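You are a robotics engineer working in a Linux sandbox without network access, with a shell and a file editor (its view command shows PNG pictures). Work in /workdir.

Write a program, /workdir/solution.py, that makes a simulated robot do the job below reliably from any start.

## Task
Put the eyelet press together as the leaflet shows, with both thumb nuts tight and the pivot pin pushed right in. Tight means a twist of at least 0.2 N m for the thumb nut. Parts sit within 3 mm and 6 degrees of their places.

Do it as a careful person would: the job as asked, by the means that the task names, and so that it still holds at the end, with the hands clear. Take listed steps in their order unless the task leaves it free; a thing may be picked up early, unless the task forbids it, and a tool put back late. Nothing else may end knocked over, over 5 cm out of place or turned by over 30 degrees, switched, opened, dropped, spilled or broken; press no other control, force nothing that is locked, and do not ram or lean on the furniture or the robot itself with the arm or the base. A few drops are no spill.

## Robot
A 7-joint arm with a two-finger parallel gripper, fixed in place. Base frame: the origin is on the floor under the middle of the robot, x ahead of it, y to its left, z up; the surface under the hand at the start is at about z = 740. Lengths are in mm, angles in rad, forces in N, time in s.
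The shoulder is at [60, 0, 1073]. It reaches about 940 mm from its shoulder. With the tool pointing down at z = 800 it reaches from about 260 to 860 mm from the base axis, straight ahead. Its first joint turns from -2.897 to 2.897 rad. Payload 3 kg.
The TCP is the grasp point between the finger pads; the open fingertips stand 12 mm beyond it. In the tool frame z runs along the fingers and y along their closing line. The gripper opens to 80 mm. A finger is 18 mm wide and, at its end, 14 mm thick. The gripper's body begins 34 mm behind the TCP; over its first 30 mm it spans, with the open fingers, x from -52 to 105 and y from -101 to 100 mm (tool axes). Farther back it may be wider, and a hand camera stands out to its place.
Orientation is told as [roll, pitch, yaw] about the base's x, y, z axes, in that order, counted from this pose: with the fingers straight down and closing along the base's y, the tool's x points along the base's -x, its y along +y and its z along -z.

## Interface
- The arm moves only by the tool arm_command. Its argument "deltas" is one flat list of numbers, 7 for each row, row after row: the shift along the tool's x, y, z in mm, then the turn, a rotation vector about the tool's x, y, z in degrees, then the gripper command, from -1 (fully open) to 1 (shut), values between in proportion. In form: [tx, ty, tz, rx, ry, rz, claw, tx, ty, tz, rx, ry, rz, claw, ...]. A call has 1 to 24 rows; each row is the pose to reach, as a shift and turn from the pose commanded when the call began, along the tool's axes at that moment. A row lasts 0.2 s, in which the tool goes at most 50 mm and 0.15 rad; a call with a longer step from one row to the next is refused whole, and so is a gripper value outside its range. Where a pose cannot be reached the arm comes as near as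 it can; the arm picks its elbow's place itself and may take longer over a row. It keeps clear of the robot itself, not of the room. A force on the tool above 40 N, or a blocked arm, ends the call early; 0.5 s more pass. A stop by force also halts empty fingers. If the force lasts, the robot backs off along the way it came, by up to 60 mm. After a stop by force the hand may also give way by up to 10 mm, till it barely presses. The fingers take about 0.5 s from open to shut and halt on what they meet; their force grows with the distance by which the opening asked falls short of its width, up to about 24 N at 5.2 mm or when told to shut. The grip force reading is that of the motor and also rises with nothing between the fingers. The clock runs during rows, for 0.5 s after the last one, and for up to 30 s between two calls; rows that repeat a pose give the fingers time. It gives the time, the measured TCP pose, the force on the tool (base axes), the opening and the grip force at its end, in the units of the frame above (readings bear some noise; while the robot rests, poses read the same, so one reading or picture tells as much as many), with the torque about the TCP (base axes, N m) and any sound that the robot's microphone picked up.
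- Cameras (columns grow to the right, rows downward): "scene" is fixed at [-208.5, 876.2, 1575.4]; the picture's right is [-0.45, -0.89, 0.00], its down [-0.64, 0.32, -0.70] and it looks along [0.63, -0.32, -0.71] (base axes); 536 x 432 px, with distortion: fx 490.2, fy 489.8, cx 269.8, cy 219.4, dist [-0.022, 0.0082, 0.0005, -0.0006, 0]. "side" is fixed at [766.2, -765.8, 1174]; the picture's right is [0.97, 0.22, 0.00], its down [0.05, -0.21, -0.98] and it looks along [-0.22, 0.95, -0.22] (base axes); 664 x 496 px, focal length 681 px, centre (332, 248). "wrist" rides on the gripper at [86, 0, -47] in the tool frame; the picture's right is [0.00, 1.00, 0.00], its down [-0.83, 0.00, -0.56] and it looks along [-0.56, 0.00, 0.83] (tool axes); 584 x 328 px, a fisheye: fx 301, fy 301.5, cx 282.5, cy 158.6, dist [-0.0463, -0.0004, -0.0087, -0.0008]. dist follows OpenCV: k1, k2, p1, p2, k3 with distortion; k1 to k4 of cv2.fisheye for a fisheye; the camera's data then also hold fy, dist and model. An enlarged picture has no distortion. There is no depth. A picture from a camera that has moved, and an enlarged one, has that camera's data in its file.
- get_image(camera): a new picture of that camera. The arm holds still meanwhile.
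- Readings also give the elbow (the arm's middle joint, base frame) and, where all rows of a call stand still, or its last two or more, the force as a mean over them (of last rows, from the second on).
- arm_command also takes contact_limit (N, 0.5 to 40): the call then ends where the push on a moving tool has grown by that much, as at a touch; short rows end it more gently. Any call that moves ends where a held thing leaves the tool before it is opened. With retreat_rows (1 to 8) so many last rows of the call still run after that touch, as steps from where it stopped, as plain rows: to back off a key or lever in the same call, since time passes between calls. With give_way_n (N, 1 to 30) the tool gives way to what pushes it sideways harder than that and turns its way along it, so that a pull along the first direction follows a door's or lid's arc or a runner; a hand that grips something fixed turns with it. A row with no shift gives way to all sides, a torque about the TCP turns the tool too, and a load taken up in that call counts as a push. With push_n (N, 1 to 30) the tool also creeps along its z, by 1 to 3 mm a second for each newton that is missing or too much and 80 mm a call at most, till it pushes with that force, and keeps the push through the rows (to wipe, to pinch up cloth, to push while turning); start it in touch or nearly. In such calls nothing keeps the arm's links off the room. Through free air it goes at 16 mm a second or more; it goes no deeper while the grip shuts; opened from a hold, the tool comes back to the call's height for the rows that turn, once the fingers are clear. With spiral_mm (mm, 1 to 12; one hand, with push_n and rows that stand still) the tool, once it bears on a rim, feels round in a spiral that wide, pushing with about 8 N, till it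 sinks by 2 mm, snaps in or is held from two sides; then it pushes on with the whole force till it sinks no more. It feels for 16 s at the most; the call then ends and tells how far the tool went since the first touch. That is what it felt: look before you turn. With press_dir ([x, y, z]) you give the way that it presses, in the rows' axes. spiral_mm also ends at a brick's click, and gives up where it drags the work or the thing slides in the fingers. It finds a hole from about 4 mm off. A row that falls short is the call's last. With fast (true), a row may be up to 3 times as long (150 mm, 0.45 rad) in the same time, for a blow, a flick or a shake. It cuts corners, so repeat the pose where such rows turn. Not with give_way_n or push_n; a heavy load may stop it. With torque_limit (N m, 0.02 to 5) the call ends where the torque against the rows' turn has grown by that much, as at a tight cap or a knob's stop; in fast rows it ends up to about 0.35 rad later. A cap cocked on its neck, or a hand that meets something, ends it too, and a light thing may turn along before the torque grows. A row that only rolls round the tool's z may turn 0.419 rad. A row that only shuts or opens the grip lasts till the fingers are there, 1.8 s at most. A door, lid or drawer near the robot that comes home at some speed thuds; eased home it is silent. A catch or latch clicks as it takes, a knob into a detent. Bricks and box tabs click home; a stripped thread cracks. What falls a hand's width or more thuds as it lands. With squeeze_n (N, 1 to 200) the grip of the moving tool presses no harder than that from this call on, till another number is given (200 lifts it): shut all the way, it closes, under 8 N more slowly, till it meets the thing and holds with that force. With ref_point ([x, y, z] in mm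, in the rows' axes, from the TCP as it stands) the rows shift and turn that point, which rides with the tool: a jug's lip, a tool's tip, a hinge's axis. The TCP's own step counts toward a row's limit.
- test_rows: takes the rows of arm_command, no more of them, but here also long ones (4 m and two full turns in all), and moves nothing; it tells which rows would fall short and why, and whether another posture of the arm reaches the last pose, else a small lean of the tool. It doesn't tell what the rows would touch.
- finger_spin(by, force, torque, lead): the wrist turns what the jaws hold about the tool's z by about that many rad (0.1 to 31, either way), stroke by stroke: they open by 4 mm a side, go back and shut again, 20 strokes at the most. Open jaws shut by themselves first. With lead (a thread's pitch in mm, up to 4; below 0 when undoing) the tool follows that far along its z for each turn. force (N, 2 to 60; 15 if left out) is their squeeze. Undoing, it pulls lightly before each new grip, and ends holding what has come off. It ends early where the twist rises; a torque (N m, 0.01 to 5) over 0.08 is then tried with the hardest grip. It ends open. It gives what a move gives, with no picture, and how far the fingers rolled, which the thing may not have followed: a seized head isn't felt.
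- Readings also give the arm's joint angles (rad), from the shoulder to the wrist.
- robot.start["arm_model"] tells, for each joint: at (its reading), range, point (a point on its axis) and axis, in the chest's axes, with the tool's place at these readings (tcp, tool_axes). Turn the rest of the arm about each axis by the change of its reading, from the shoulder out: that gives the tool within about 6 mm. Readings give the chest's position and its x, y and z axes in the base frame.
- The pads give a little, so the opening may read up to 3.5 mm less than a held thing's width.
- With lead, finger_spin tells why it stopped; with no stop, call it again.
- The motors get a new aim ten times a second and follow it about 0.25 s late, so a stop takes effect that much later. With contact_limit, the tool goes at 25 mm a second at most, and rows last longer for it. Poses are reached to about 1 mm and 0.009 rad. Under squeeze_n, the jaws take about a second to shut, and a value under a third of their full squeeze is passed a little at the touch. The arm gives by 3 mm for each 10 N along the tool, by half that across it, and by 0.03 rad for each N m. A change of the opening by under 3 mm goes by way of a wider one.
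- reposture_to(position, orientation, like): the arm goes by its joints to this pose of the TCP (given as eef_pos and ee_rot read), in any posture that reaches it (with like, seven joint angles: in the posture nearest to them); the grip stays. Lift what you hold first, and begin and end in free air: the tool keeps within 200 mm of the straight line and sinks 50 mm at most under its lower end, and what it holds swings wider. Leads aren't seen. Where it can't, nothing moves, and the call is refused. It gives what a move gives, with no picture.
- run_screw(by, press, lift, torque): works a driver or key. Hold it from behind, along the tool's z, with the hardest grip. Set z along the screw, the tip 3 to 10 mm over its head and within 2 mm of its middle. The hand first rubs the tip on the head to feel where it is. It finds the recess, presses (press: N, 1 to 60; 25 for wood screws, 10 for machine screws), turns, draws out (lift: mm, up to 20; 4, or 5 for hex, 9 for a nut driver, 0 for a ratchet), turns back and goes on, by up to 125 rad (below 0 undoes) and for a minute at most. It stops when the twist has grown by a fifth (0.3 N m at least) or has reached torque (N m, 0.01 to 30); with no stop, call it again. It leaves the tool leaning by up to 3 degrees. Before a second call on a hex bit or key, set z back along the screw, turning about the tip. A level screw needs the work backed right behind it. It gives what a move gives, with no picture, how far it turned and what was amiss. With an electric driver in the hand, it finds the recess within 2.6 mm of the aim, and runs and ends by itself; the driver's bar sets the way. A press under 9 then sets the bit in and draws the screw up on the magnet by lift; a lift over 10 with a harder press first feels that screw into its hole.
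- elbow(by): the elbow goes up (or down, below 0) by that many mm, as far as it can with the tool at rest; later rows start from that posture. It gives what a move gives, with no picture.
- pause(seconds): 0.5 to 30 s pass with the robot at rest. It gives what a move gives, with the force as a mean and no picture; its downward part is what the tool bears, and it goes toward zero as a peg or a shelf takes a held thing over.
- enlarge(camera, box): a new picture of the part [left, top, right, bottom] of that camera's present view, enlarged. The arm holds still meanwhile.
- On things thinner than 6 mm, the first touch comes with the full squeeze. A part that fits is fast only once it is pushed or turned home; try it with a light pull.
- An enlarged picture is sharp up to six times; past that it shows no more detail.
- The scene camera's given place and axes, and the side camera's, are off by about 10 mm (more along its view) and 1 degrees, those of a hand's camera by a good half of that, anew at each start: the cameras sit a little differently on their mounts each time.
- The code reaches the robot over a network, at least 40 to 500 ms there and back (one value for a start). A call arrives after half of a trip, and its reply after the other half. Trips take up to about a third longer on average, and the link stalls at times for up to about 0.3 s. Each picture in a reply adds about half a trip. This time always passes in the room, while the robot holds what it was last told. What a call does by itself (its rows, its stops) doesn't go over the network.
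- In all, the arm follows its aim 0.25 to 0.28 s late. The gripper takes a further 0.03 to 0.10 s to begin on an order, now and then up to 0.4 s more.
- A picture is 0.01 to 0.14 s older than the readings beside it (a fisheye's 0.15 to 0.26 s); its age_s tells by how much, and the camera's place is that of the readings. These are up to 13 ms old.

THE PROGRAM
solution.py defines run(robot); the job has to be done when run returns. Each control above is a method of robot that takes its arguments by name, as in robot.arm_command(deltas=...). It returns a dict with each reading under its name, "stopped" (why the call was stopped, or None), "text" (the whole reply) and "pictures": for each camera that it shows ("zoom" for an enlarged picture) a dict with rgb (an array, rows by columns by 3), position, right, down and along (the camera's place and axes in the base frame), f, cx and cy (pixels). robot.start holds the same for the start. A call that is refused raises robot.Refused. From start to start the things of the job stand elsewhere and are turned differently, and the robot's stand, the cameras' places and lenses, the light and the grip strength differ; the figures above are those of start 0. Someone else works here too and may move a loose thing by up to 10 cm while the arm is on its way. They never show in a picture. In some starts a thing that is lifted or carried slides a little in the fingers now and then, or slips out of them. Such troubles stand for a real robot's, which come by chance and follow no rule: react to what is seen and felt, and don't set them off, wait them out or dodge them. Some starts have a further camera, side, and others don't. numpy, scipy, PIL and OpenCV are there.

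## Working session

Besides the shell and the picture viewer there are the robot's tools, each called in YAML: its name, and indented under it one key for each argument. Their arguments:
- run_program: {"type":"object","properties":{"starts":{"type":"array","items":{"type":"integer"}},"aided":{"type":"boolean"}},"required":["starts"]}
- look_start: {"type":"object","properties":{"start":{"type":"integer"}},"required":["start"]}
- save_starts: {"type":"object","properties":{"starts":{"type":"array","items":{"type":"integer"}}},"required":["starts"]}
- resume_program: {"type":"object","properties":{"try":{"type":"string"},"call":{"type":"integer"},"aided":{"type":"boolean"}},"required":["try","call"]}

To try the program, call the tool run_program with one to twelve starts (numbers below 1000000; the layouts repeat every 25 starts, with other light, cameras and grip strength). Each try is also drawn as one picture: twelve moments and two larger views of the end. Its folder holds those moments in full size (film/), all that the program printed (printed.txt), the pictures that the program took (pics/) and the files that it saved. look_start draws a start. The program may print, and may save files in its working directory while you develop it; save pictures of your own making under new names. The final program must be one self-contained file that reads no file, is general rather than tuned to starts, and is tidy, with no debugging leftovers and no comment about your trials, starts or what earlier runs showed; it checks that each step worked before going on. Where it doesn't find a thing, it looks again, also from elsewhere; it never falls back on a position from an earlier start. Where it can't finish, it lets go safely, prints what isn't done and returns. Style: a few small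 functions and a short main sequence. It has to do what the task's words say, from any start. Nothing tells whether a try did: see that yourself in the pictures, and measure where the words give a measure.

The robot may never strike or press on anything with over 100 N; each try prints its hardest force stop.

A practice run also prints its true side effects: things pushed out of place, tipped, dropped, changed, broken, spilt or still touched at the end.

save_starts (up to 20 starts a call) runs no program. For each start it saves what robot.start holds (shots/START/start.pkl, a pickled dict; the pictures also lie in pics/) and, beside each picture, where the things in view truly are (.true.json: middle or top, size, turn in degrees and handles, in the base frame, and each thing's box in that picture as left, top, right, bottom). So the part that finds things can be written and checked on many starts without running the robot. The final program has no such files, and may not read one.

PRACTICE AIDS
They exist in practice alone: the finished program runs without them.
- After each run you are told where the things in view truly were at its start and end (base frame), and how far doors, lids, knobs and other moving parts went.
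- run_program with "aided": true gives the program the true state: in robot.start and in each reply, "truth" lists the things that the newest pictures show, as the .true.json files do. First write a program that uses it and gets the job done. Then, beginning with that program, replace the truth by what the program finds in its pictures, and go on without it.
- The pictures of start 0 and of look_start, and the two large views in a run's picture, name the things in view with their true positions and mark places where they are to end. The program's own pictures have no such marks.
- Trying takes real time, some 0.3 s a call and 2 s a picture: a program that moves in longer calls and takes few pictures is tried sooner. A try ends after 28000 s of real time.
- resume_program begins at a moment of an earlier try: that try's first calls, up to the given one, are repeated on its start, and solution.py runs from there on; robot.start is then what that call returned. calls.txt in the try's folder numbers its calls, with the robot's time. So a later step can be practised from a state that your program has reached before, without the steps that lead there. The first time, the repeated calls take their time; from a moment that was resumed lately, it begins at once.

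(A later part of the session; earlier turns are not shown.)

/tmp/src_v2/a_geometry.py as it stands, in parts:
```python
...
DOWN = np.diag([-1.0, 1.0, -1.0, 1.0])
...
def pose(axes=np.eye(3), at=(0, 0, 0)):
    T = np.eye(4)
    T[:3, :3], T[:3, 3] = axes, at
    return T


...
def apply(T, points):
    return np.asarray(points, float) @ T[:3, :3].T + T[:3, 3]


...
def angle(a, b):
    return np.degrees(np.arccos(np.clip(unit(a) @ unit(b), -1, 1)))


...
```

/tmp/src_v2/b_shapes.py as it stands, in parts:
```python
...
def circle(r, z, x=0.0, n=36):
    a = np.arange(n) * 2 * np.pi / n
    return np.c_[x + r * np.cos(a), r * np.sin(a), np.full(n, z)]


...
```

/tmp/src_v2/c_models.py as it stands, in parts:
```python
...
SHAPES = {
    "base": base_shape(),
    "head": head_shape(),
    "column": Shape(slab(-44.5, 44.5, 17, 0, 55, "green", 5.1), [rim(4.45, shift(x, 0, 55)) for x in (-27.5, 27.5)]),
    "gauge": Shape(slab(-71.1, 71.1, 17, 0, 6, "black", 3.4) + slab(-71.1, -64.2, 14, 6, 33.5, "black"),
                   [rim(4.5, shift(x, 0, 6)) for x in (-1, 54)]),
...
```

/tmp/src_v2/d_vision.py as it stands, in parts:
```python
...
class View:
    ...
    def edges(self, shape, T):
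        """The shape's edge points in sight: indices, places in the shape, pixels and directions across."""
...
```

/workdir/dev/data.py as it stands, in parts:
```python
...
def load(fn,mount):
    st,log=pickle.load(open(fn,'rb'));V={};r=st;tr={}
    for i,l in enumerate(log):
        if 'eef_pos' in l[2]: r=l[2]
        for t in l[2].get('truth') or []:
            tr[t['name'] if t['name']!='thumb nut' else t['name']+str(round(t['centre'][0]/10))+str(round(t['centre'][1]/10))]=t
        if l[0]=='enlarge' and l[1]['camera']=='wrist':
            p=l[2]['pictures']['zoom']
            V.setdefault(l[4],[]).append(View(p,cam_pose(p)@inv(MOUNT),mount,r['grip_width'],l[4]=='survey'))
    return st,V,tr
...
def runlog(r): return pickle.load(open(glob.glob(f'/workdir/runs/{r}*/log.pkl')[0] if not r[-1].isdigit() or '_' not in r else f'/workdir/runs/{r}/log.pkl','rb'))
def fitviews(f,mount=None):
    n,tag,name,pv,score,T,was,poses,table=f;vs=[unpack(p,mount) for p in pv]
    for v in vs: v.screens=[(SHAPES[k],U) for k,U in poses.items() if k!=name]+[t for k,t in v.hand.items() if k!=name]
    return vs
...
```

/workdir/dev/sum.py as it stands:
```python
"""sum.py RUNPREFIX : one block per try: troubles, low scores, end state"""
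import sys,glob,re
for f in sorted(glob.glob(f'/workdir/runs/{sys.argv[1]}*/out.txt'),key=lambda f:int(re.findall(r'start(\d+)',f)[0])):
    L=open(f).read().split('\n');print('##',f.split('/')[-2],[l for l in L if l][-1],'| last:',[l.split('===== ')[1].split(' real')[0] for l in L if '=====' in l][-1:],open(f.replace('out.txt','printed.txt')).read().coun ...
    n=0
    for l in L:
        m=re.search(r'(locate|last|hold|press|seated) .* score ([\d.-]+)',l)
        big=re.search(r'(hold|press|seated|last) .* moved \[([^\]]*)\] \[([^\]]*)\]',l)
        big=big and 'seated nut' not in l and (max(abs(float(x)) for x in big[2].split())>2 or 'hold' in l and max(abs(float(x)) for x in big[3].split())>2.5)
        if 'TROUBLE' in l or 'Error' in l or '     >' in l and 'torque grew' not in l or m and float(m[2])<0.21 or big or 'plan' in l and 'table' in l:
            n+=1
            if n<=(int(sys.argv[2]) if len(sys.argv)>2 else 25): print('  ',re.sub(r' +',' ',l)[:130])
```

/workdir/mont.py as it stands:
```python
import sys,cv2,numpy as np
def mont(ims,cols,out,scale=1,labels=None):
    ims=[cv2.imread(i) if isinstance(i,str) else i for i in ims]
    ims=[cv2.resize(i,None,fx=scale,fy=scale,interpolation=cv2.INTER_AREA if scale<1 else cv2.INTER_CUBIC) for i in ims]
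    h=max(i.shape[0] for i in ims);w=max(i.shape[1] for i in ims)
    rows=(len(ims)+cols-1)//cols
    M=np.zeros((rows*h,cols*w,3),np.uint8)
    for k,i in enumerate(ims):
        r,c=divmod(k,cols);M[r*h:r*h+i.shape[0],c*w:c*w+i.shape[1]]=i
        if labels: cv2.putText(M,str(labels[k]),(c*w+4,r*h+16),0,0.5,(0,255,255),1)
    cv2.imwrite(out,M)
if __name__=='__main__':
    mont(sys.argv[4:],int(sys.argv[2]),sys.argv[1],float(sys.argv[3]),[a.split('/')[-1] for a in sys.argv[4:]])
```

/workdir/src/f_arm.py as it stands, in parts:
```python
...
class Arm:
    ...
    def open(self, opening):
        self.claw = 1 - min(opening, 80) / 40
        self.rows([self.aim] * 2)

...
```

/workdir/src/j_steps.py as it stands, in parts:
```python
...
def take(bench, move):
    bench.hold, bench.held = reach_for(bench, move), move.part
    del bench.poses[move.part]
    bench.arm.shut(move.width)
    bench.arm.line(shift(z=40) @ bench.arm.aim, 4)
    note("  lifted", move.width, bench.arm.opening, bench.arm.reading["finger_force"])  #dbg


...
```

```bash
cd /workdir; python dev/sum.py 017
```

```text
## 017_start0 851 1730s end real 2292 | last: ['pin'] 
   44 121s plan lever table cost 2.04 0.07 0.07 slant (0, 0) at [ 19. 0. 116.48] z [ 0.16 0. -0.99] x [ 0.99 -0. 0.16]
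   48 149s plan lever table cost 2.04 0.07 0.07 slant (0, 0) at [ 19. 0. 116.48] z [ 0.16 0. -0.99] x [ 0.99 -0. 0.16]
   65 200s [13] hold lever score 0.22 moved [ 0.76 -0.42 -2.22] [ 0.28 -0.06 0.31]
   90 252s [17] hold die score 0.22 moved [-1.02 0.15 -0.24] [-0.27 -3.79 0.28]
   94 262s [19] hold die score 0.3 moved [ 0.56 0.04 -0.68] [-0.09 4.25 0.14]
   128 329s [24] hold gauge score 0.26 moved [-0.12 -0.37 2.78] [0.08 3.12 0.3 ]
   206 510s [36] press base score 0.15 moved [0.17 0.38 0.01] [-0. -0. 0.48]
   208 516s [37] press base score 0.0 moved [0. 0. 0.] [ 0. -0. -0.]
   220 530s [38] press base score 0.0 moved [0. 0. 0.] [ 0. -0. -0.]
   230 541s TROUBLE head the press is not to be seen
   575 1220s [69] hold spring score 0.38 moved [-0.66 0.05 0.4 ] [-0.07 -5.95 -0.04]
   614 1300s [75] press head score 0.2 moved [0.95 0.06 0. ] [ 0. 0. -0.22]
   743 1502s TROUBLE lever it does not go in
   775 1570s [95] hold lever score 0.34 moved [ 1.24 0.31 -2.02] [-0.1 -0.02 -0.32]
   798 1606s TROUBLE pin it is out of reach
   802 1619s TROUBLE pin it is out of reach
   806 1631s TROUBLE pin it is out of reach
## 017_start1 933 1900s end real 2378 | last: ['pin'] 
   116 284s [19] seated gauge score 0.33 moved [-1.62 0.82 -2.13] [ 0.44 0.54 -0.08]
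   134 331s [23] hold column score 0.21 moved [-0.54 -0.08 3.81] [ 0.02 -0.5 0.61]
   223 466s TROUBLE column it does not go in
   278 582s [35] seated column score 0.48 moved [-0.22 0.15 -2.91] [-0.11 0.14 0.38]
   531 1077s [58] last nut 1 score 0.44 moved [-0.38 2.01 0.01] [0. 0. 0.2]
   763 1527s [79] hold spring score 0.43 moved [-0.94 0.08 0.42] [-0.07 -7.02 0.01]
   782 1560s plan ram table cost 3.2 0.04 15.41 slant (0, 0) at [ -5. 0. -16.] z [1. 0. 0.] x [ 0. 0. -1.]
   796 1600s TROUBLE ram it is not in the fingers
   801 1608s [83] locate ram score 0.11 moved [-9.77 1.12 0.11] [ 0.12 1.8 -2.07]
   889 1799s TROUBLE pin it is out of reach
## 017_start2 205 361s end real 515 | last: ['die'] NOT DONE
   17 29s TROUBLE die it is out of reach
   34 62s TROUBLE die it is out of reach
   51 92s TROUBLE die it is out of reach
   68 123s TROUBLE die it is out of reach
   85 155s TROUBLE die it is out of reach
   102 186s TROUBLE die it is out of reach
   119 216s TROUBLE die it is out of reach
   136 244s TROUBLE die it is out of reach
   153 273s TROUBLE die it is out of reach
   170 299s TROUBLE die it is out of reach
   187 329s TROUBLE die it is out of reach
   204 359s TROUBLE die it is out of reach
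## 017_start3 718 1630s end real 2053 | last: ['pin'] 
   89 242s [17] hold gauge score 0.19 moved [-0.29 0.02 1.57] [-0.04 1.86 -0.04]
   404 944s [51] press base score 0.26 moved [ 0.58 2.46 -0. ] [ 0. 0. -0.88]
   570 1298s [64] hold spring score 0.33 moved [-0.36 -0.02 -1.96] [ 0.03 -4.18 0.02]
   574 1310s [65] hold spring score 0.45 moved [0.74 0.01 0.29] [-0.03 2.86 -0.01]
## 017_start5 205 360s end real 543 | last: ['die'] NOT DONE
   17 30s TROUBLE die it is out of reach
   34 59s TROUBLE die it is out of reach
   51 89s TROUBLE die it is out of reach
   68 120s TROUBLE die it is out of reach
   85 152s TROUBLE die it is out of reach
   102 181s TROUBLE die it is out of reach
   119 212s TROUBLE die it is out of reach
   136 240s TROUBLE die it is out of reach
   153 270s TROUBLE die it is out of reach
   170 298s TROUBLE die it is out of reach
   187 329s TROUBLE die it is out of reach
   204 358s TROUBLE die it is out of reach
## 017_start7 737 1561s end real 2073 | last: ['pin'] 
   98 242s [21] hold gauge score 0.18 moved [-0.37 -0.02 -1.2 ] [ 0.07 -0.87 -0.01]
   102 250s [23] hold gauge score 0.2 moved [ 0.08 -0.01 0.27] [ 0.04 0.31 -0. ]
   457 1003s [56] hold spring score 0.28 moved [ 2.58 -0.05 -0.18] [ 0.14 10.47 -0.04]
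   461 1011s [58] hold spring score 0.34 moved [-0.91 0.02 -0.03] [-0.04 -2.81 0.07]
   472 1028s [59] hold spring score 0.39 moved [-1.97 0.01 -0.36] [ 0.01 -6.55 -0.01]
   491 1058s [60] hold spring score 0.34 moved [-0.81 -0.03 -0.35] [ 0.02 -2.8 0. ]
   548 1154s TROUBLE spring it does not go in
   580 1228s [67] hold spring score 0.28 moved [-1.48 0.01 -0.1 ] [-0.01 -9.82 0.01]
   583 1237s [68] hold spring score 0.41 moved [ 1.87 -0.02 -1.74] [0. 7.88 0.01]
## 017_start12 1015 1970s end real 2821 | last: ['pin'] 
   463 995s [59] hold spring score 0.38 moved [ 0.55 -0. -0.08] [-0.07 4.1 -0.03]
   636 1312s TROUBLE lever it does not go in
   764 1521s TROUBLE lever it does not go in
   905 1750s TROUBLE lever it does not go in
## 017_start14 648 1309s end real 1743 | last: ['pin'] 
   86 201s plan gauge table cost 3.21 0.8 8.85 slant (0, 0) at [-14. 0. 15.] z [ 0. 0. -1.] x [-1. 0. 0.]
   132 298s [26] hold gauge score 0.19 moved [-0.43 0.11 -1.07] [ 0.01 -0.35 -0.11]
   136 308s [28] hold gauge score 0.2 moved [-0.07 -0.01 2.1 ] [0.01 2.08 0.01]
   490 997s [61] hold spring score 0.32 moved [1.05 0.03 0.15] [ 0.14 6.76 -0.12]
   570 1153s [72] seated ram score 0.54 moved [ 0.11 -0.82 2.39] [-0.07 0.53 -0.1 ]
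```

```bash
cd /workdir && sec(){ awk -v a="===== $2" -v b="===== $3" 'index($0,a){p=1} index($0,b){p=0} p' runs/$1/out.txt | sed 's/  */ /g' | cut -c1-130; }; sec 017_start12 lever pin | awk 'NR<=48 || NR>=125'; echo; sec 017_start0 lever pin | head -30
```

```text
529 1144s ===== lever real 1559
533 1152s [71] locate lever score 0.31 moved [-0.14 -0.18 0. ] [-0. -0.01 0.35]
533 1152s plan lever seat cost 2.13 0.0 0.0 slant (0, 0) at [ 19.52 0. 116.52] z [-0.01 0. -1. ] x [ 1. -0. -0.01]
535 1158s [72] last lever score 0.27 moved [ 0.36 -0.04 -0. ] [ 0. -0.01 -1.23]
542 1171s down [0. 0.06 0.29]
544 1176s lifted 20.6 20.1 37.9
547 1180s [73] press head score 0.35 moved [0. 0.62 0. ] [-0. 0. 0.09]
548 1180s [74] hold lever score 0.27 moved [-0.22 0.06 -0.82] [-0.02 0.05 -0.04]
551 1187s [75] press head score 0.33 moved [-0.27 -0.61 0. ] [-0. 0. 0.02]
552 1187s [76] hold lever score 0.32 moved [1.42 0.09 0.57] [ 0.05 1.73 -0.22]
555 1193s sink [ 0.21 0.07 16.07] [0.29 0.22 0.4 ] 0.31
556 1196s sink [-0.49 -0.01 4.34] [-0.16 1.3 2.1 ] 0.2
557 1198s sink [-0.72 0.01 4.3 ] [ 0.91 -0.05 3.8 ] 0.4
558 1198s [77] hold lever score 0.33 moved [ 0.5 -0.04 0.24] [0.02 0.72 0.09]
561 1203s sink [ 1.01 -0.13 3.79] [-0.02 0.71 4.1 ] 0.83
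562 1203s [78] hold lever score 0.33 moved [-0.29 -0.17 -0.03] [ 0.26 -0.18 -0.14]
565 1208s sink [ 0.75 -0.08 3.78] [1.82 1.8 3.49] 0.26
568 1212s sink [ 0.81 -0.4 4. ] [ 0.62 -0.06 4.5 ] 0.52
571 1216s sink [0.11 0.23 4.1 ] [ 0.42 -0.28 2. ] 0.46
574 1220s sink [0.1 0.28 3.97] [0.28 0.62 5.1 ] 0.81
577 1225s sink [ 0.56 -0.27 3.66] [-0.17 1.6 4.6 ] 0.37
580 1229s sink [ 1.58 -0.25 3.7 ] [ 0.71 -0.06 3.2 ] 0.61
581 1229s [79] hold lever score 0.34 moved [-0.57 -0.21 -0.17] [ 0.22 -0.58 0.05]
584 1234s sink [ 0.68 -0.28 4.15] [0.36 0.92 2.7 ] 0.16
587 1239s sink [0.74 0.66 4.11] [ 1.16 -0.94 3.3 ] 0.69
590 1244s sink [-0.59 1.63 3.95] [ 0.81 -1.96 4.4 ] 0.75
593 1248s sink [-2.42 1.65 4.14] [ 1.18 -1.44 3.5 ] 0.56
596 1253s sink [-1.58 0.79 3.95] [ 0.91 -0.05 3.7 ] 0.64
599 1257s sink [-1.44 0.04 4.09] [1.36 1.08 4.89] 0.21
600 1257s [80] hold lever score 0.32 moved [ 0.85 -0.28 0.41] [0.06 0.95 0.62]
603 1263s sink [ 0.75 -0.05 3.43] [0.27 0.82 3. ] 0.8
606 1267s sink [ 1.01 -0.37 3.46] [0.72 1.94 4.09] 1.0
609 1272s sink [ 0.56 -0.31 3.43] [ 0.93 -0.25 5.1 ] 0.82
612 1276s sink [ 2.91 -0.07 3.41] [0.29 0.42 3.2 ] 1.04
615 1281s sink [3.64 0.41 3.38] [ 0.56 -0.97 3.6 ] 0.88
618 1286s sink [3.01 1.82 3.31] [ 1.06 -1.04 3.5 ] 0.7
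619 1286s [81] hold lever score 0.32 moved [-1.48 0.45 -0.63] [-0.58 -1.67 0.33]
622 1291s sink [-1.87 0.56 3.73] [0.29 0.42 2.5 ] 0.94
625 1296s sink [-2.74 0.65 3.89] [ 0.67 -1.27 1.1 ] 0.81
628 1300s sink [-3.63 0.97 3.94] [ 0.04 -0.59 2.9 ] 0.89
631 1305s sink [-5.38 0.81 3.84] [ 1.17 -1.34 2.4 ] 0.9
634 1310s sink [-4.67 0.13 3.9 ] [0.79 0.44 3.2 ] 0.76
636 1312s TROUBLE lever it does not go in
642 1329s [82] hold lever score 0.22 moved [-0.15 -0.37 -0.06] [ 0.4 -0.1 -0.13]
646 1336s set down [0.72 1.36 1.27]
654 1353s [83] locate lever score 0.32 moved [-2.62 2.18 -1.19] [ 0. -0.01 1.42]
654 1353s plan lever seat cost 2.13 0.13 0.0 slant (0, 0) at [ 19.52 0. 116.52] z [-0.01 0. -1. ] x [ 1. -0. -0.01]
656 1358s [84] last lever score 0.29 moved [-0.09 0.04 0. ] [-0. 0. -1.36]
859 1682s sink [-2.12 1.1 3.67] [ 1.14 -0.75 3.3 ] 0.7
862 1686s sink [-2.65 0.91 3.52] [ 0.95 -0.85 4.6 ] 0.39
865 1691s sink [-1.1 0.88 3.48] [0.09 0.41 4.1 ] 0.23
866 1691s [106] hold lever score 0.27 moved [-1.34 0.22 -0.65] [-0.25 -1.63 0.04]
869 1696s sink [-3.71 -1.86 4.18] [0.48 2.83 1.49] 2.06
872 1701s sink [-3.52 -2.05 3.96] [-0.25 3.6 3.09] 2.38
873 1703s sink [-3.43 -2.38 4.07] [0.45 3.63 2.99] 2.67
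876 1707s sink [-1.47 -2.01 3.78] [0.08 0.61 3.6 ] 2.21
879 1712s sink [-0.52 -1.06 3.7 ] [ 1.25 -1.04 3.4 ] 2.2
880 1714s sink [-0.68 -0.64 3.73] [ 1.47 -1.43 3.3 ] 1.95
883 1718s sink [-1.47 0.16 3.78] [ 1.02 -0.25 2.2 ] 2.51
886 1723s sink [-2.1 0.15 3.95] [ 1.96 -1.21 3.6 ] 2.31
887 1723s [107] hold lever score 0.33 moved [0.28 0.06 0.11] [-0.17 0.26 0.24]
890 1728s sink [-1.15 0.26 3.11] [ 0.35 -1.08 3.1 ] 2.09
893 1732s sink [-0.81 0.73 3.06] [ 0.13 -0.49 2.6 ] 1.82
896 1737s sink [-3.69 1.03 3.23] [ 0.62 -0.17 3.3 ] 2.09
899 1742s sink [-5.65 -0.02 3.44] [ 0.73 -0.46 4. ] 2.11
900 1744s sink [-5.65 -0.02 3.44] [ 1.25 -0.94 3. ] 2.11
903 1748s sink [-5.9 -0.18 3.53] [1.1 0.25 2.5 ] 2.34
905 1750s TROUBLE lever it does not go in
911 1768s [108] hold lever score 0.22 moved [-0.21 -0.28 -0.19] [ 0.37 -0.25 -0.17]
914 1775s set down [-0.42 -0.04 1.51]
922 1789s [109] locate lever score 0.35 moved [-3.2 -0.58 -1.43] [-0. -0. 2.69]
922 1789s plan lever seat cost 2.15 0.16 0.29 slant (0, 0) at [ 19.54 0. 118.52] z [-0.01 0. -1. ] x [-1. 0. 0.01]
924 1794s [110] last lever score 0.27 moved [ 0.06 -0.06 0.01] [-0. 0. 0.28]
928 1803s down [0.67 0.02 0.12]
930 1808s lifted 20.6 20.2 38.0
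933 1813s [111] press head score 0.46 moved [-0.08 0.48 0. ] [-0. 0.01 0.01]
934 1813s [112] hold lever score 0.28 moved [ 0.12 0.01 -0.46] [ 0.13 -0.01 0.36]
937 1821s [113] press head score 0.3 moved [-0.12 -0.2 0. ] [-0. 0. 0.05]
938 1821s [114] hold lever score 0.27 moved [ 1.32 0. -1.33] [0.04 1.51 0.07]
944 1830s sink [-0.28 -0.13 14.65] [ 0.06 1. -0.3 ] 0.22
945 1834s sink [-0.14 0.09 4.99] [-0.74 -1.23 2.6 ] 0.32
946 1836s sink [-0.01 0.07 4.95] [ 0.83 -0.36 5.1 ] 0.22
947 1836s [115] hold lever score 0.33 moved [ 0.03 -0.03 -0.24] [ 0.19 -0.09 0.28]
950 1840s sink [-0.67 0.29 5.63] [-0.87 -0.53 3.5 ] 0.28
951 1842s sink [-0.67 0.29 5.63] [ 0.53 -0.47 2.9 ] 0.28
952 1842s [116] hold lever score 0.33 moved [ 0.1 0.27 -0.1 ] [ 0.32 -0.03 1.21]
955 1847s sink [ 1.73 -0.74 5.26] [-0.63 0.98 2.7 ] 0.81
958 1851s sink [ 0.99 -0.26 5.47] [ 0.29 -1.88 4.7 ] 0.58
961 1856s sink [-2.02 0.44 1.21] [ 0.29 -1.89 2.8 ] 0.33
962 1858s sink [-1.91 0.53 1.12] [-0.62 -1.72 2.9 ] 0.34
969 1872s [117] seated lever score 0.38 moved [ 0.03 -0.12 0.37] [-0.13 0.17 -0.09]

636 1340s ===== lever real 1733
640 1349s [80] locate lever score 0.37 moved [-0.81 -0.21 -2.53] [-0. -0. -0.15]
640 1349s plan lever seat cost 2.13 0.0 0.0 slant (0, 0) at [ 19.52 0. 116.52] z [-0.01 0. -1. ] x [ 1. -0. -0.01]
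642 1355s [81] last lever score 0.29 moved [-0.38 0.43 0. ] [-0.01 -0. -0.93]
646 1364s down [-0.36 0.48 -0.08]
648 1368s lifted 20.6 20.0 24.0
651 1374s [82] press head score 0.34 moved [0.41 0.16 0. ] [-0. -0. -0.08]
652 1374s [83] hold lever score 0.29 moved [ 1.28 -0.14 -0.08] [ 0.24 1.79 -0.09]
655 1379s [84] press head score 0.29 moved [ 0.09 0.18 -0. ] [-0. -0. 0.12]
656 1379s [85] hold lever score 0.37 moved [ 0.31 -0.12 -0.01] [0.06 0.51 0.29]
659 1384s sink [-0.47 0.06 15.41] [ 0.35 0.78 -0.5 ] 0.28
660 1388s sink [-0.42 0.01 3.65] [ 0.56 -0.29 3.7 ] 0.6
661 1390s sink [-0.42 0.15 3.55] [ 0.49 -0.64 3.9 ] 0.6
662 1390s [86] hold lever score 0.38 moved [-0.07 -0.05 -0.08] [-0.04 -0.11 0.27]
665 1394s sink [ 0.93 -0.49 3.33] [-0.5 0.35 4.4 ] 0.35
666 1394s [87] hold lever score 0.37 moved [-0.32 -0.21 -0.16] [ 0.2 -0.36 0.07]
669 1399s sink [ 0.94 -0.23 3.74] [1.27 0.57 3.6 ] 0.16
672 1403s sink [0.44 0. 3.6 ] [0.84 0.99 2.6 ] 0.91
675 1407s sink [-0.98 -0.14 3.67] [0.56 0.56 2.9 ] 0.28
678 1411s sink [-0.6 -0.36 3.62] [0.63 0.63 3.7 ] 0.96
681 1415s sink [ 0.49 -0.87 3.37] [-0.36 2.19 1.3 ] 0.56
684 1419s sink [ 1.63 -0.83 3.08] [0.42 0.14 3.7 ] 0.67
685 1419s [88] hold lever score 0.35 moved [-0.63 -0.22 -0.3 ] [ 0.34 -0.74 -0.2 ]
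688 1424s sink [1.15 0.52 3.37] [ 0.42 -0.14 3.9 ] 1.28
691 1428s sink [-0.49 1.69 3.31] [ 1.06 -1.63 4. ] 1.39
694 1432s sink [-2.43 1.63 3.35] [ 1.2 -1.63 3.7 ] 1.5
697 1436s sink [-3.48 1.28 3.15] [ 1.2 -0.49 0.8 ] 1.5
700 1440s sink [-2.07 0.66 3.22] [-0. 0.42 2.6 ] 0.92
703 1444s sink [-3.05 -0.6 3.25] [-0.37 2.47 3.5 ] 1.45
704 1444s [89] hold lever score 0.34 moved [-0.6 -0.3 -0.29] [ 0.24 -0.68 0.24]
```

```bash
cd /workdir && cat > dev/sec.sh <<'E'
#!/bin/bash
awk -v a="===== $2" 'index($0,"====="){p=0} index($0,a){p=1} p' /workdir/runs/$1/out.txt | sed 's/  */ /g' | cut -c1-${3:-130}
E
chmod +x dev/sec.sh; for s in 3 7 14 1; do dev/sec.sh 017_start$s lever | grep "sink\|seated\|hold" ; echo; done
```

```text
648 1473s [77] hold lever score 0.34 moved [ 0.71 -0.04 -0.86] [0.02 0.58 0. ]
652 1482s [79] hold lever score 0.36 moved [ 0.11 -0.14 -0.2 ] [-0.23 -0.11 -0.74]
658 1492s sink [-0.52 -0.36 26.07] [-0.81 -0.11 2.5 ] 0.26
659 1494s sink [-0.54 -0.28 26.01] [0.76 0.42 2.4 ] 0.32
662 1499s sink [-0.42 -0.5 26.06] [1.37 0.45 2.2 ] 0.29
663 1499s [80] hold lever score 0.38 moved [ 0.21 -0.05 -0.1 ] [-0.12 -0.05 -0.32]
666 1505s sink [ 1.12 0.28 12.48] [-0.49 0.16 -1.4 ] 0.15
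667 1508s sink [1.07 0.78 0.02] [0.11 0.89 4.2 ] 0.23
668 1510s sink [1.16 0.4 0.02] [0.56 0.44 2.8 ] 0.12
675 1526s [81] seated lever score 0.37 moved [ 0.19 0.1 -0.42] [0.08 0.18 0.33]

661 1404s [80] hold lever score 0.3 moved [-0.31 0.19 0.05] [-0.25 -0.51 -0.21]
665 1412s [82] hold lever score 0.3 moved [ 0.06 -0.02 -0.08] [ 0.13 -0.16 0.2 ]
671 1422s sink [ 0.05 -0.65 24.64] [0.26 1.05 4.4 ] 0.22
672 1424s sink [ 0.17 -0.63 24.63] [0.34 0.23 2.8 ] 0.18
675 1429s sink [-1.75 -0.3 14.41] [ 0.32 0. -1.9 ] 0.36
676 1432s sink [-1.49 -0.27 3.63] [0.81 0.4 3.2 ] 0.42
677 1434s sink [-1.84 -0.16 3.63] [1.21 1.7 3. ] 0.42
678 1434s [83] hold lever score 0.33 moved [ 0.16 -0.09 -0.1 ] [0.16 0.03 0.06]
681 1439s sink [-1.29 -0.62 3.69] [ 0.13 -0.37 3.7 ] 0.38
682 1439s [84] hold lever score 0.33 moved [0. 0.03 0.02] [-0.01 -0.13 -0.02]
685 1445s sink [-1.79 -0.76 3.61] [-0.23 0.35 3.3 ] 0.13
688 1449s sink [ 1.2 -0.11 -0.99] [ 0.17 -1.42 3.3 ] 0.52
689 1451s sink [ 1.01 0.05 -0.93] [-0.59 -1.68 3.7 ] 0.68
696 1462s [85] seated lever score 0.43 moved [-0.28 0.39 -0.24] [ 0.16 -0.16 -0.37]

588 1190s [76] hold lever score 0.29 moved [-0.21 0.19 0.03] [-0.15 -0.21 0.13]
592 1197s [78] hold lever score 0.31 moved [ 0.02 0.06 -0.01] [-0.05 -0.04 0.07]
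597 1204s sink [ 0.47 0.24 14.7 ] [-0.07 0.44 -0.6 ] 0.27
598 1207s sink [ 0.69 -0.12 -1.18] [-0.21 0.46 3.6 ] 0.34
599 1209s sink [ 0.85 -0.02 -1.18] [0.07 0.42 4.9 ] 0.34
606 1220s [79] seated lever score 0.38 moved [-0.01 -0.61 -0.52] [-0.12 -0.16 0.13]

864 1751s [94] hold lever score 0.28 moved [ 0.29 -0.33 -0.26] [-0.15 0.9 0.63]
868 1758s [96] hold lever score 0.29 moved [-0.22 -0.31 -0.42] [ 0.04 -0.36 0.33]
874 1767s sink [-0.14 -0.13 14.56] [-0.85 0.13 -1.3 ] 0.19
875 1770s sink [-0.27 0.13 -0.34] [-0.63 -1.06 3.1 ] 0.19
876 1772s sink [-0.2 0.2 -0.34] [-0.2 -1.2 3.5] 0.19
885 1790s [97] seated lever score 0.36 moved [ 0.43 0.35 -0.22] [-0.05 0.05 0.69]
```

```bash
cd /workdir && cat dev/t10.py && export OMP_NUM_THREADS=1 && python dev/t10.py 3 1 017_start12:74,76 017_start0:85 017_start14:78 017_start7:56,58
```

```text
exec(open('/workdir/dev/data.py').read())
ims=[];labs=[]
for a in sys.argv[3:]:
    r,ns=a.split(':');fits=runlog(r)[2]
    for n in ns.split(','):
        f=[x for x in fits if x[0]==int(n.rstrip('+'))][0]
        for v in fitviews(f):
            im=(255*(v.rgb[...,::-1]/255.)**0.65).astype(np.uint8).copy()
            if n[-1]=='+': draw(im,v,SHAPES[f[2]],f[5])
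            ims.append(im);labs.append(f'{r} {n} {f[1]}')
mont(ims,int(sys.argv[1]),'/workdir/m.png',float(sys.argv[2]),labs)
```

View /workdir/m.png

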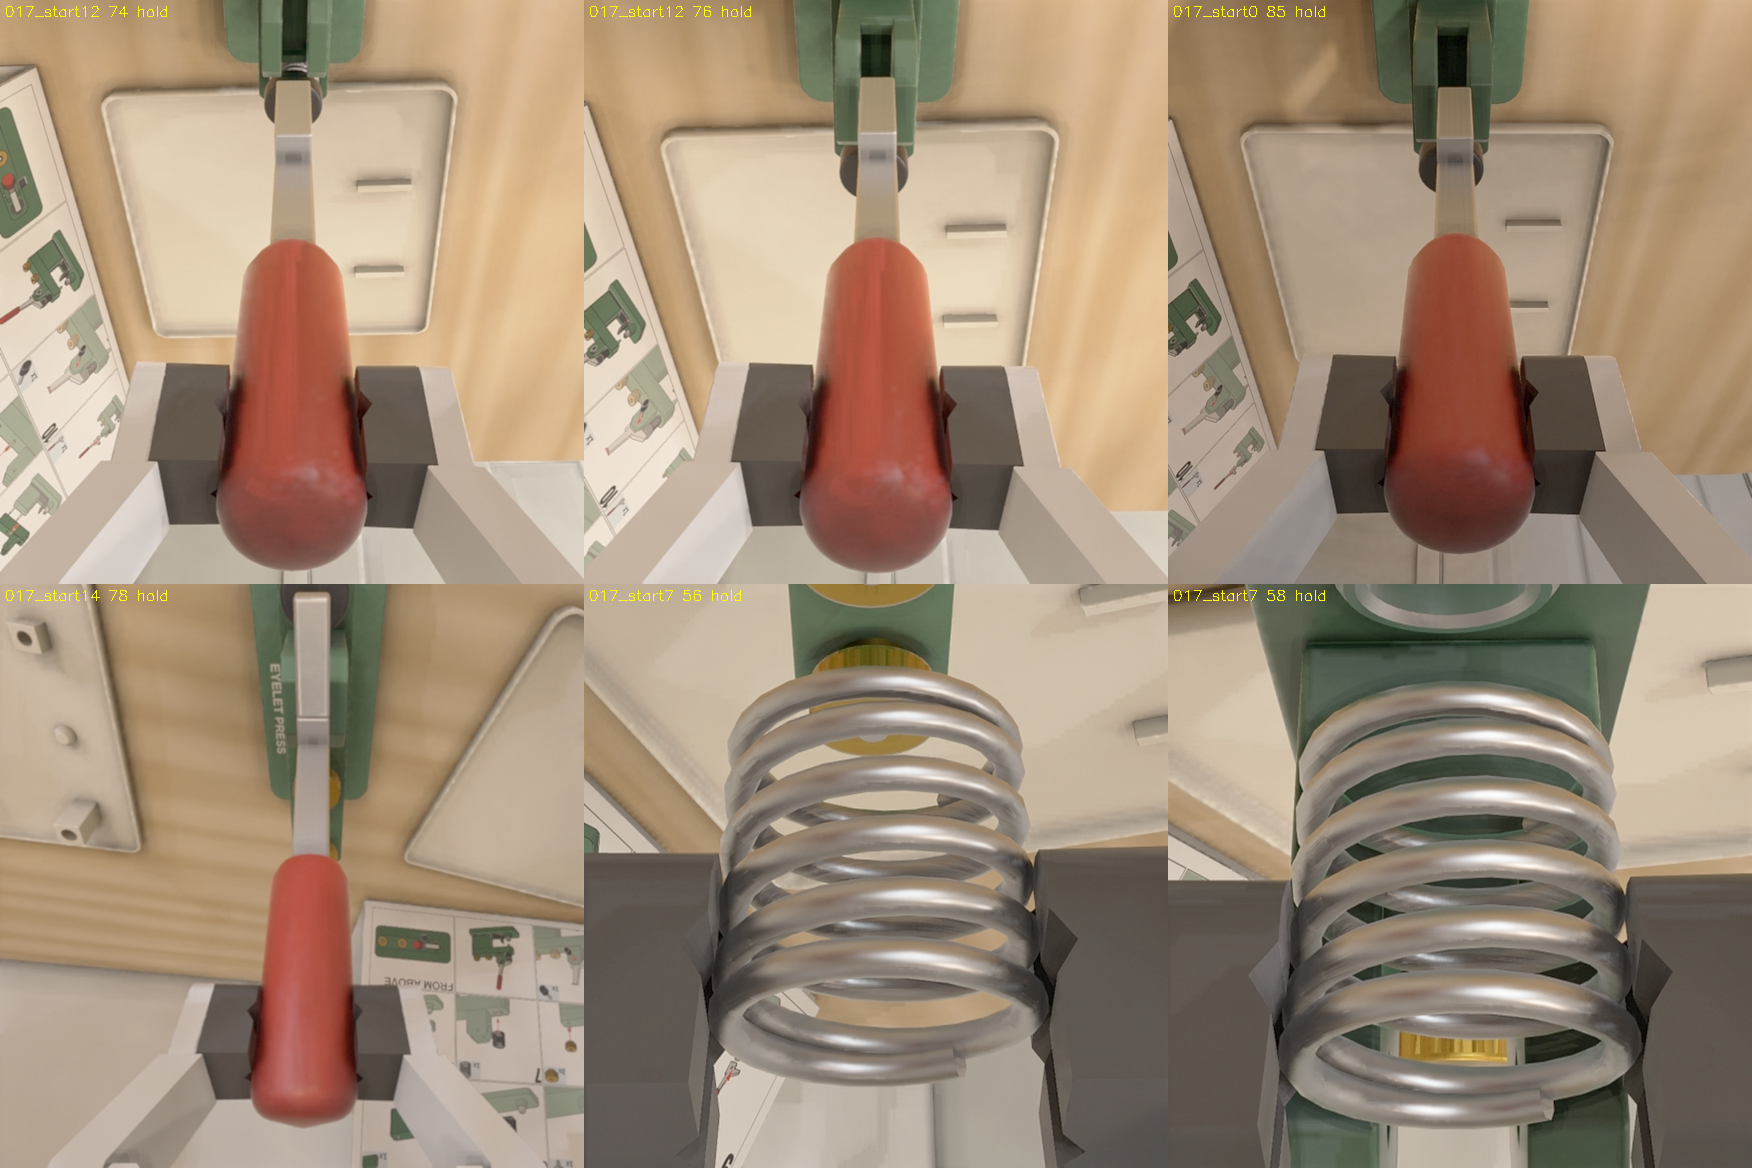

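```bash
cd /workdir && export OMP_NUM_THREADS=1 && cat > dev/t16.py <<'E'
exec(open('/workdir/dev/data.py').read())
ims=[];labs=[]
for r,n in (('017_start12',74),('017_start12',76),('017_start0',85),('017_start14',78),('017_start7',82)):
    f=[x for x in runlog(r)[2] if x[0]==n][0];v=fitviews(f)[0];T=f[5]
    im=(255*(v.rgb[...,::-1]/255.)**0.75).astype(np.uint8)
    s=3;x0,y0=240+(15 if '14' in r else 0),0
    im=cv2.resize(im[y0:y0+290,x0:x0+110],None,fx=s,fy=s,interpolation=cv2.INTER_CUBIC)
    for p in v.edges(SHAPES['lever'],T)[2]: cv2.circle(im,tuple((((p+.5-(x0,y0))*s-.5)*16).astype(int)),20,(255,0,255),-1,cv2.LINE_AA,4)
    ims.append(im);labs.append(f'{r} {n}')
cv2.imwrite('m.png',np.hstack(ims))
E
python dev/t16.py
```

```text
(no output)
```

View /workdir/m.png

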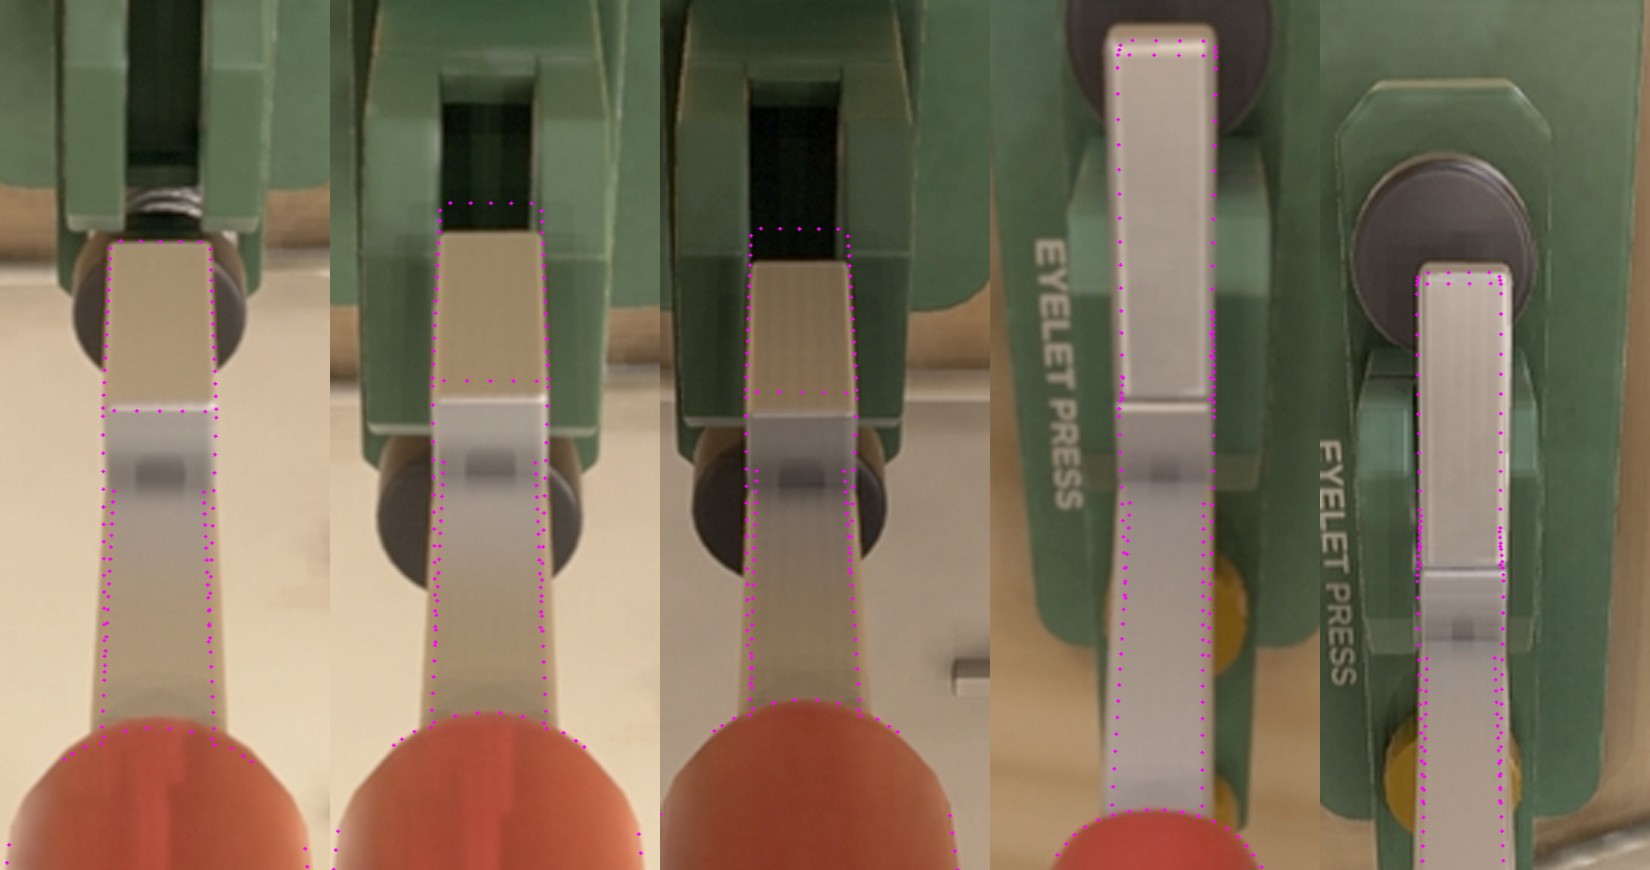

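```bash
cd /workdir && export OMP_NUM_THREADS=1 && cat > dev/slide.py <<'E'
"""true slides of held parts in the tool frame"""
exec(open('/workdir/dev/data.py').read())
for f in [f for a in sys.argv[1:] for f in sorted(glob.glob(f'/workdir/runs/{a}*/log.pkl'))]:
    log=pickle.load(open(f,'rb'))[1];prev=None;hist=[];out=[]
    for i,(n,k,r) in enumerate(log):
        if 'eef_pos' not in r or not r.get('truth'): continue
        if r['finger_force']<18: hist=[];continue
        T=pose(Rotation.from_euler('xyz',r['ee_rot']).as_matrix(),r['eef_pos'])@DOWN
        ts=[t for t in r['truth'] if 'tray' not in t['name'] and 'base' not in t['name']]
        if not hist: first=(i,T,{j:t for j,t in enumerate(ts)});hist=[None];name=None;continue
        if name is None:
            c=[(norm(apply(inv(T),t['centre'])-apply(inv(first[1]),u['centre'])),t['name'],u) for t in ts for u in first[2].values() if u['name']==t['name']]
            d,name,u=min(c,key=lambda x:x[0]);hist=[(apply(inv(first[1]),u['centre']),u['tilt'],first[1])]
        c=[t for t in ts if t['name']==name]
        if not c: continue
        t=min(c,key=lambda t:norm(np.subtract(t['centre'],r['eef_pos'])))
        p=apply(inv(T),t['centre']);q=np.mean([h[0] for h in hist[-3:]],0)
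        if norm(p-q)>1.7 or abs(t['tilt']-hist[-1][1])>=2 and angle(T[2,:3],hist[-1][2][2,:3])<0.7:
            out.append(f"{i+1} {name} {n[:3]}{'P' if 'push_n' in k else ''} {(p-q).round(1)} tilt {hist[-1][1]}>{t['tilt']} z{T[2,3]-first[1][2,3]:.0f}");hist=[]
        hist.append((p,t['tilt'],T))
        if r['grip_width']<3: name='none'
    print(f.split('/')[-2]);[print('   ',o) for o in out[:14]]
E
python dev/slide.py 015 017; cat dev/ba.py
```

```text
015_start12
015_start14
    54 lower die rep [ 0.4 -0.1  1.8] tilt 1>1 z194
    162 column block arm [  0.9  26.6 159.8] tilt 0>55 z162
015_start3
015_start7
    89 edge gauge arm [ 42.4  10.6 137.1] tilt 10>0 z142
017_start0
017_start1
    129 column block arm [ 0.3 -1.7  3.6] tilt 1>9 z39
    498 thumb nut arm [-1.4  0.9  0.1] tilt 0>0 z0
    710 thumb nut arm [ 2.2 -0.4 -0.1] tilt 0>0 z-0
017_start12
    508 press ram armP [-1.9 -0.4  0.7] tilt 1>3 z148
017_start14
017_start2
017_start3
017_start5
017_start7
    338 thumb nut arm [0.4 0.7 1.9] tilt 0>0 z170
exec(open('/workdir/dev/data.py').read())
for r in sys.argv[1:]:
    st,log,fits,_=runlog(r);m0=[f for f in fits if f[1]=='locate'][0][3][0]['mount'].copy();mount=m0.copy();items=[]
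    for f in fits:
        if f[1]=='last':
            g=[x for x in fits if x[1]=='locate' and x[2]==f[2] and x[0]<f[0]][-1]
            items.append([f[2],f[5].copy(),fitviews(g,mount)+fitviews(f,mount)])
    def spread():
        out=[]
        for n,T,vs in items:
            d=np.array([(apply(fit(SHAPES[n],T,[v],FLAT,2)[0],SHAPES[n].middle)-apply(T,SHAPES[n].middle))[:2] for v in vs]);out.append(norm(d-d.mean(0),axis=1))
        return np.array(out)
    for it in items: it[1]=fit(SHAPES[it[0]],it[1],it[2],[6,6,3,.02,.02,10] if it[0] not in('gauge','ram','pin') else TILTED,2)[0]
    print(r,'before',spread().mean(1),'z',np.array([it[1][2,3] for it in items]))
    sofar=np.zeros(6+6*len(items))
    for reach in (1.8,1.3,1,1,.8,.8,.7,.7):
        rows=[];fr=[shift(*apply(T,SHAPES[n].middle)) for n,T,_ in items]
        for k,(n,T,vs) in enumerate(items):
            for v in vs:
                e,c,w,p,ways=edge_errors(SHAPES[n],T,v,reach);A=np.zeros((len(e),len(sofar)));A[:,:6]=-slopes(v.camera,p,ways);A[:,6+6*k:12+6*k]=slopes(fr[k],p,ways);rows.append((A,e,c*w))
        sp=[3,3,3,1,1,1]+sum([[6,6,3,.02,.02,10] if n not in('gauge','ram','pin') else TILTED for n,_,_ in items],[])
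        s=robust_step(*map(np.concatenate,zip(*rows)),reach,sofar,sp);sofar+=s;mount[:]=mount@nudge(s[:6])
        for k,it in enumerate(items): it[1]=fr[k]@nudge(s[6+6*k:12+6*k])@inv(fr[k])@it[1]
    print('   after',spread().mean(1),'z',np.array([it[1][2,3] for it in items]),'\n   mount change',mount[:3,3]-m0[:3,3],np.degrees(rotvec(mount@inv(m0))),'at tcp',(mount@inv(m0))[:3,3])
```

```bash
cd /workdir && export OMP_NUM_THREADS=1 && python dev/t10.py 3 1 017_start12:83+ 017_start14:79+ 017_start14:78+ 017_start12:74+
```

```text
(no output)
```

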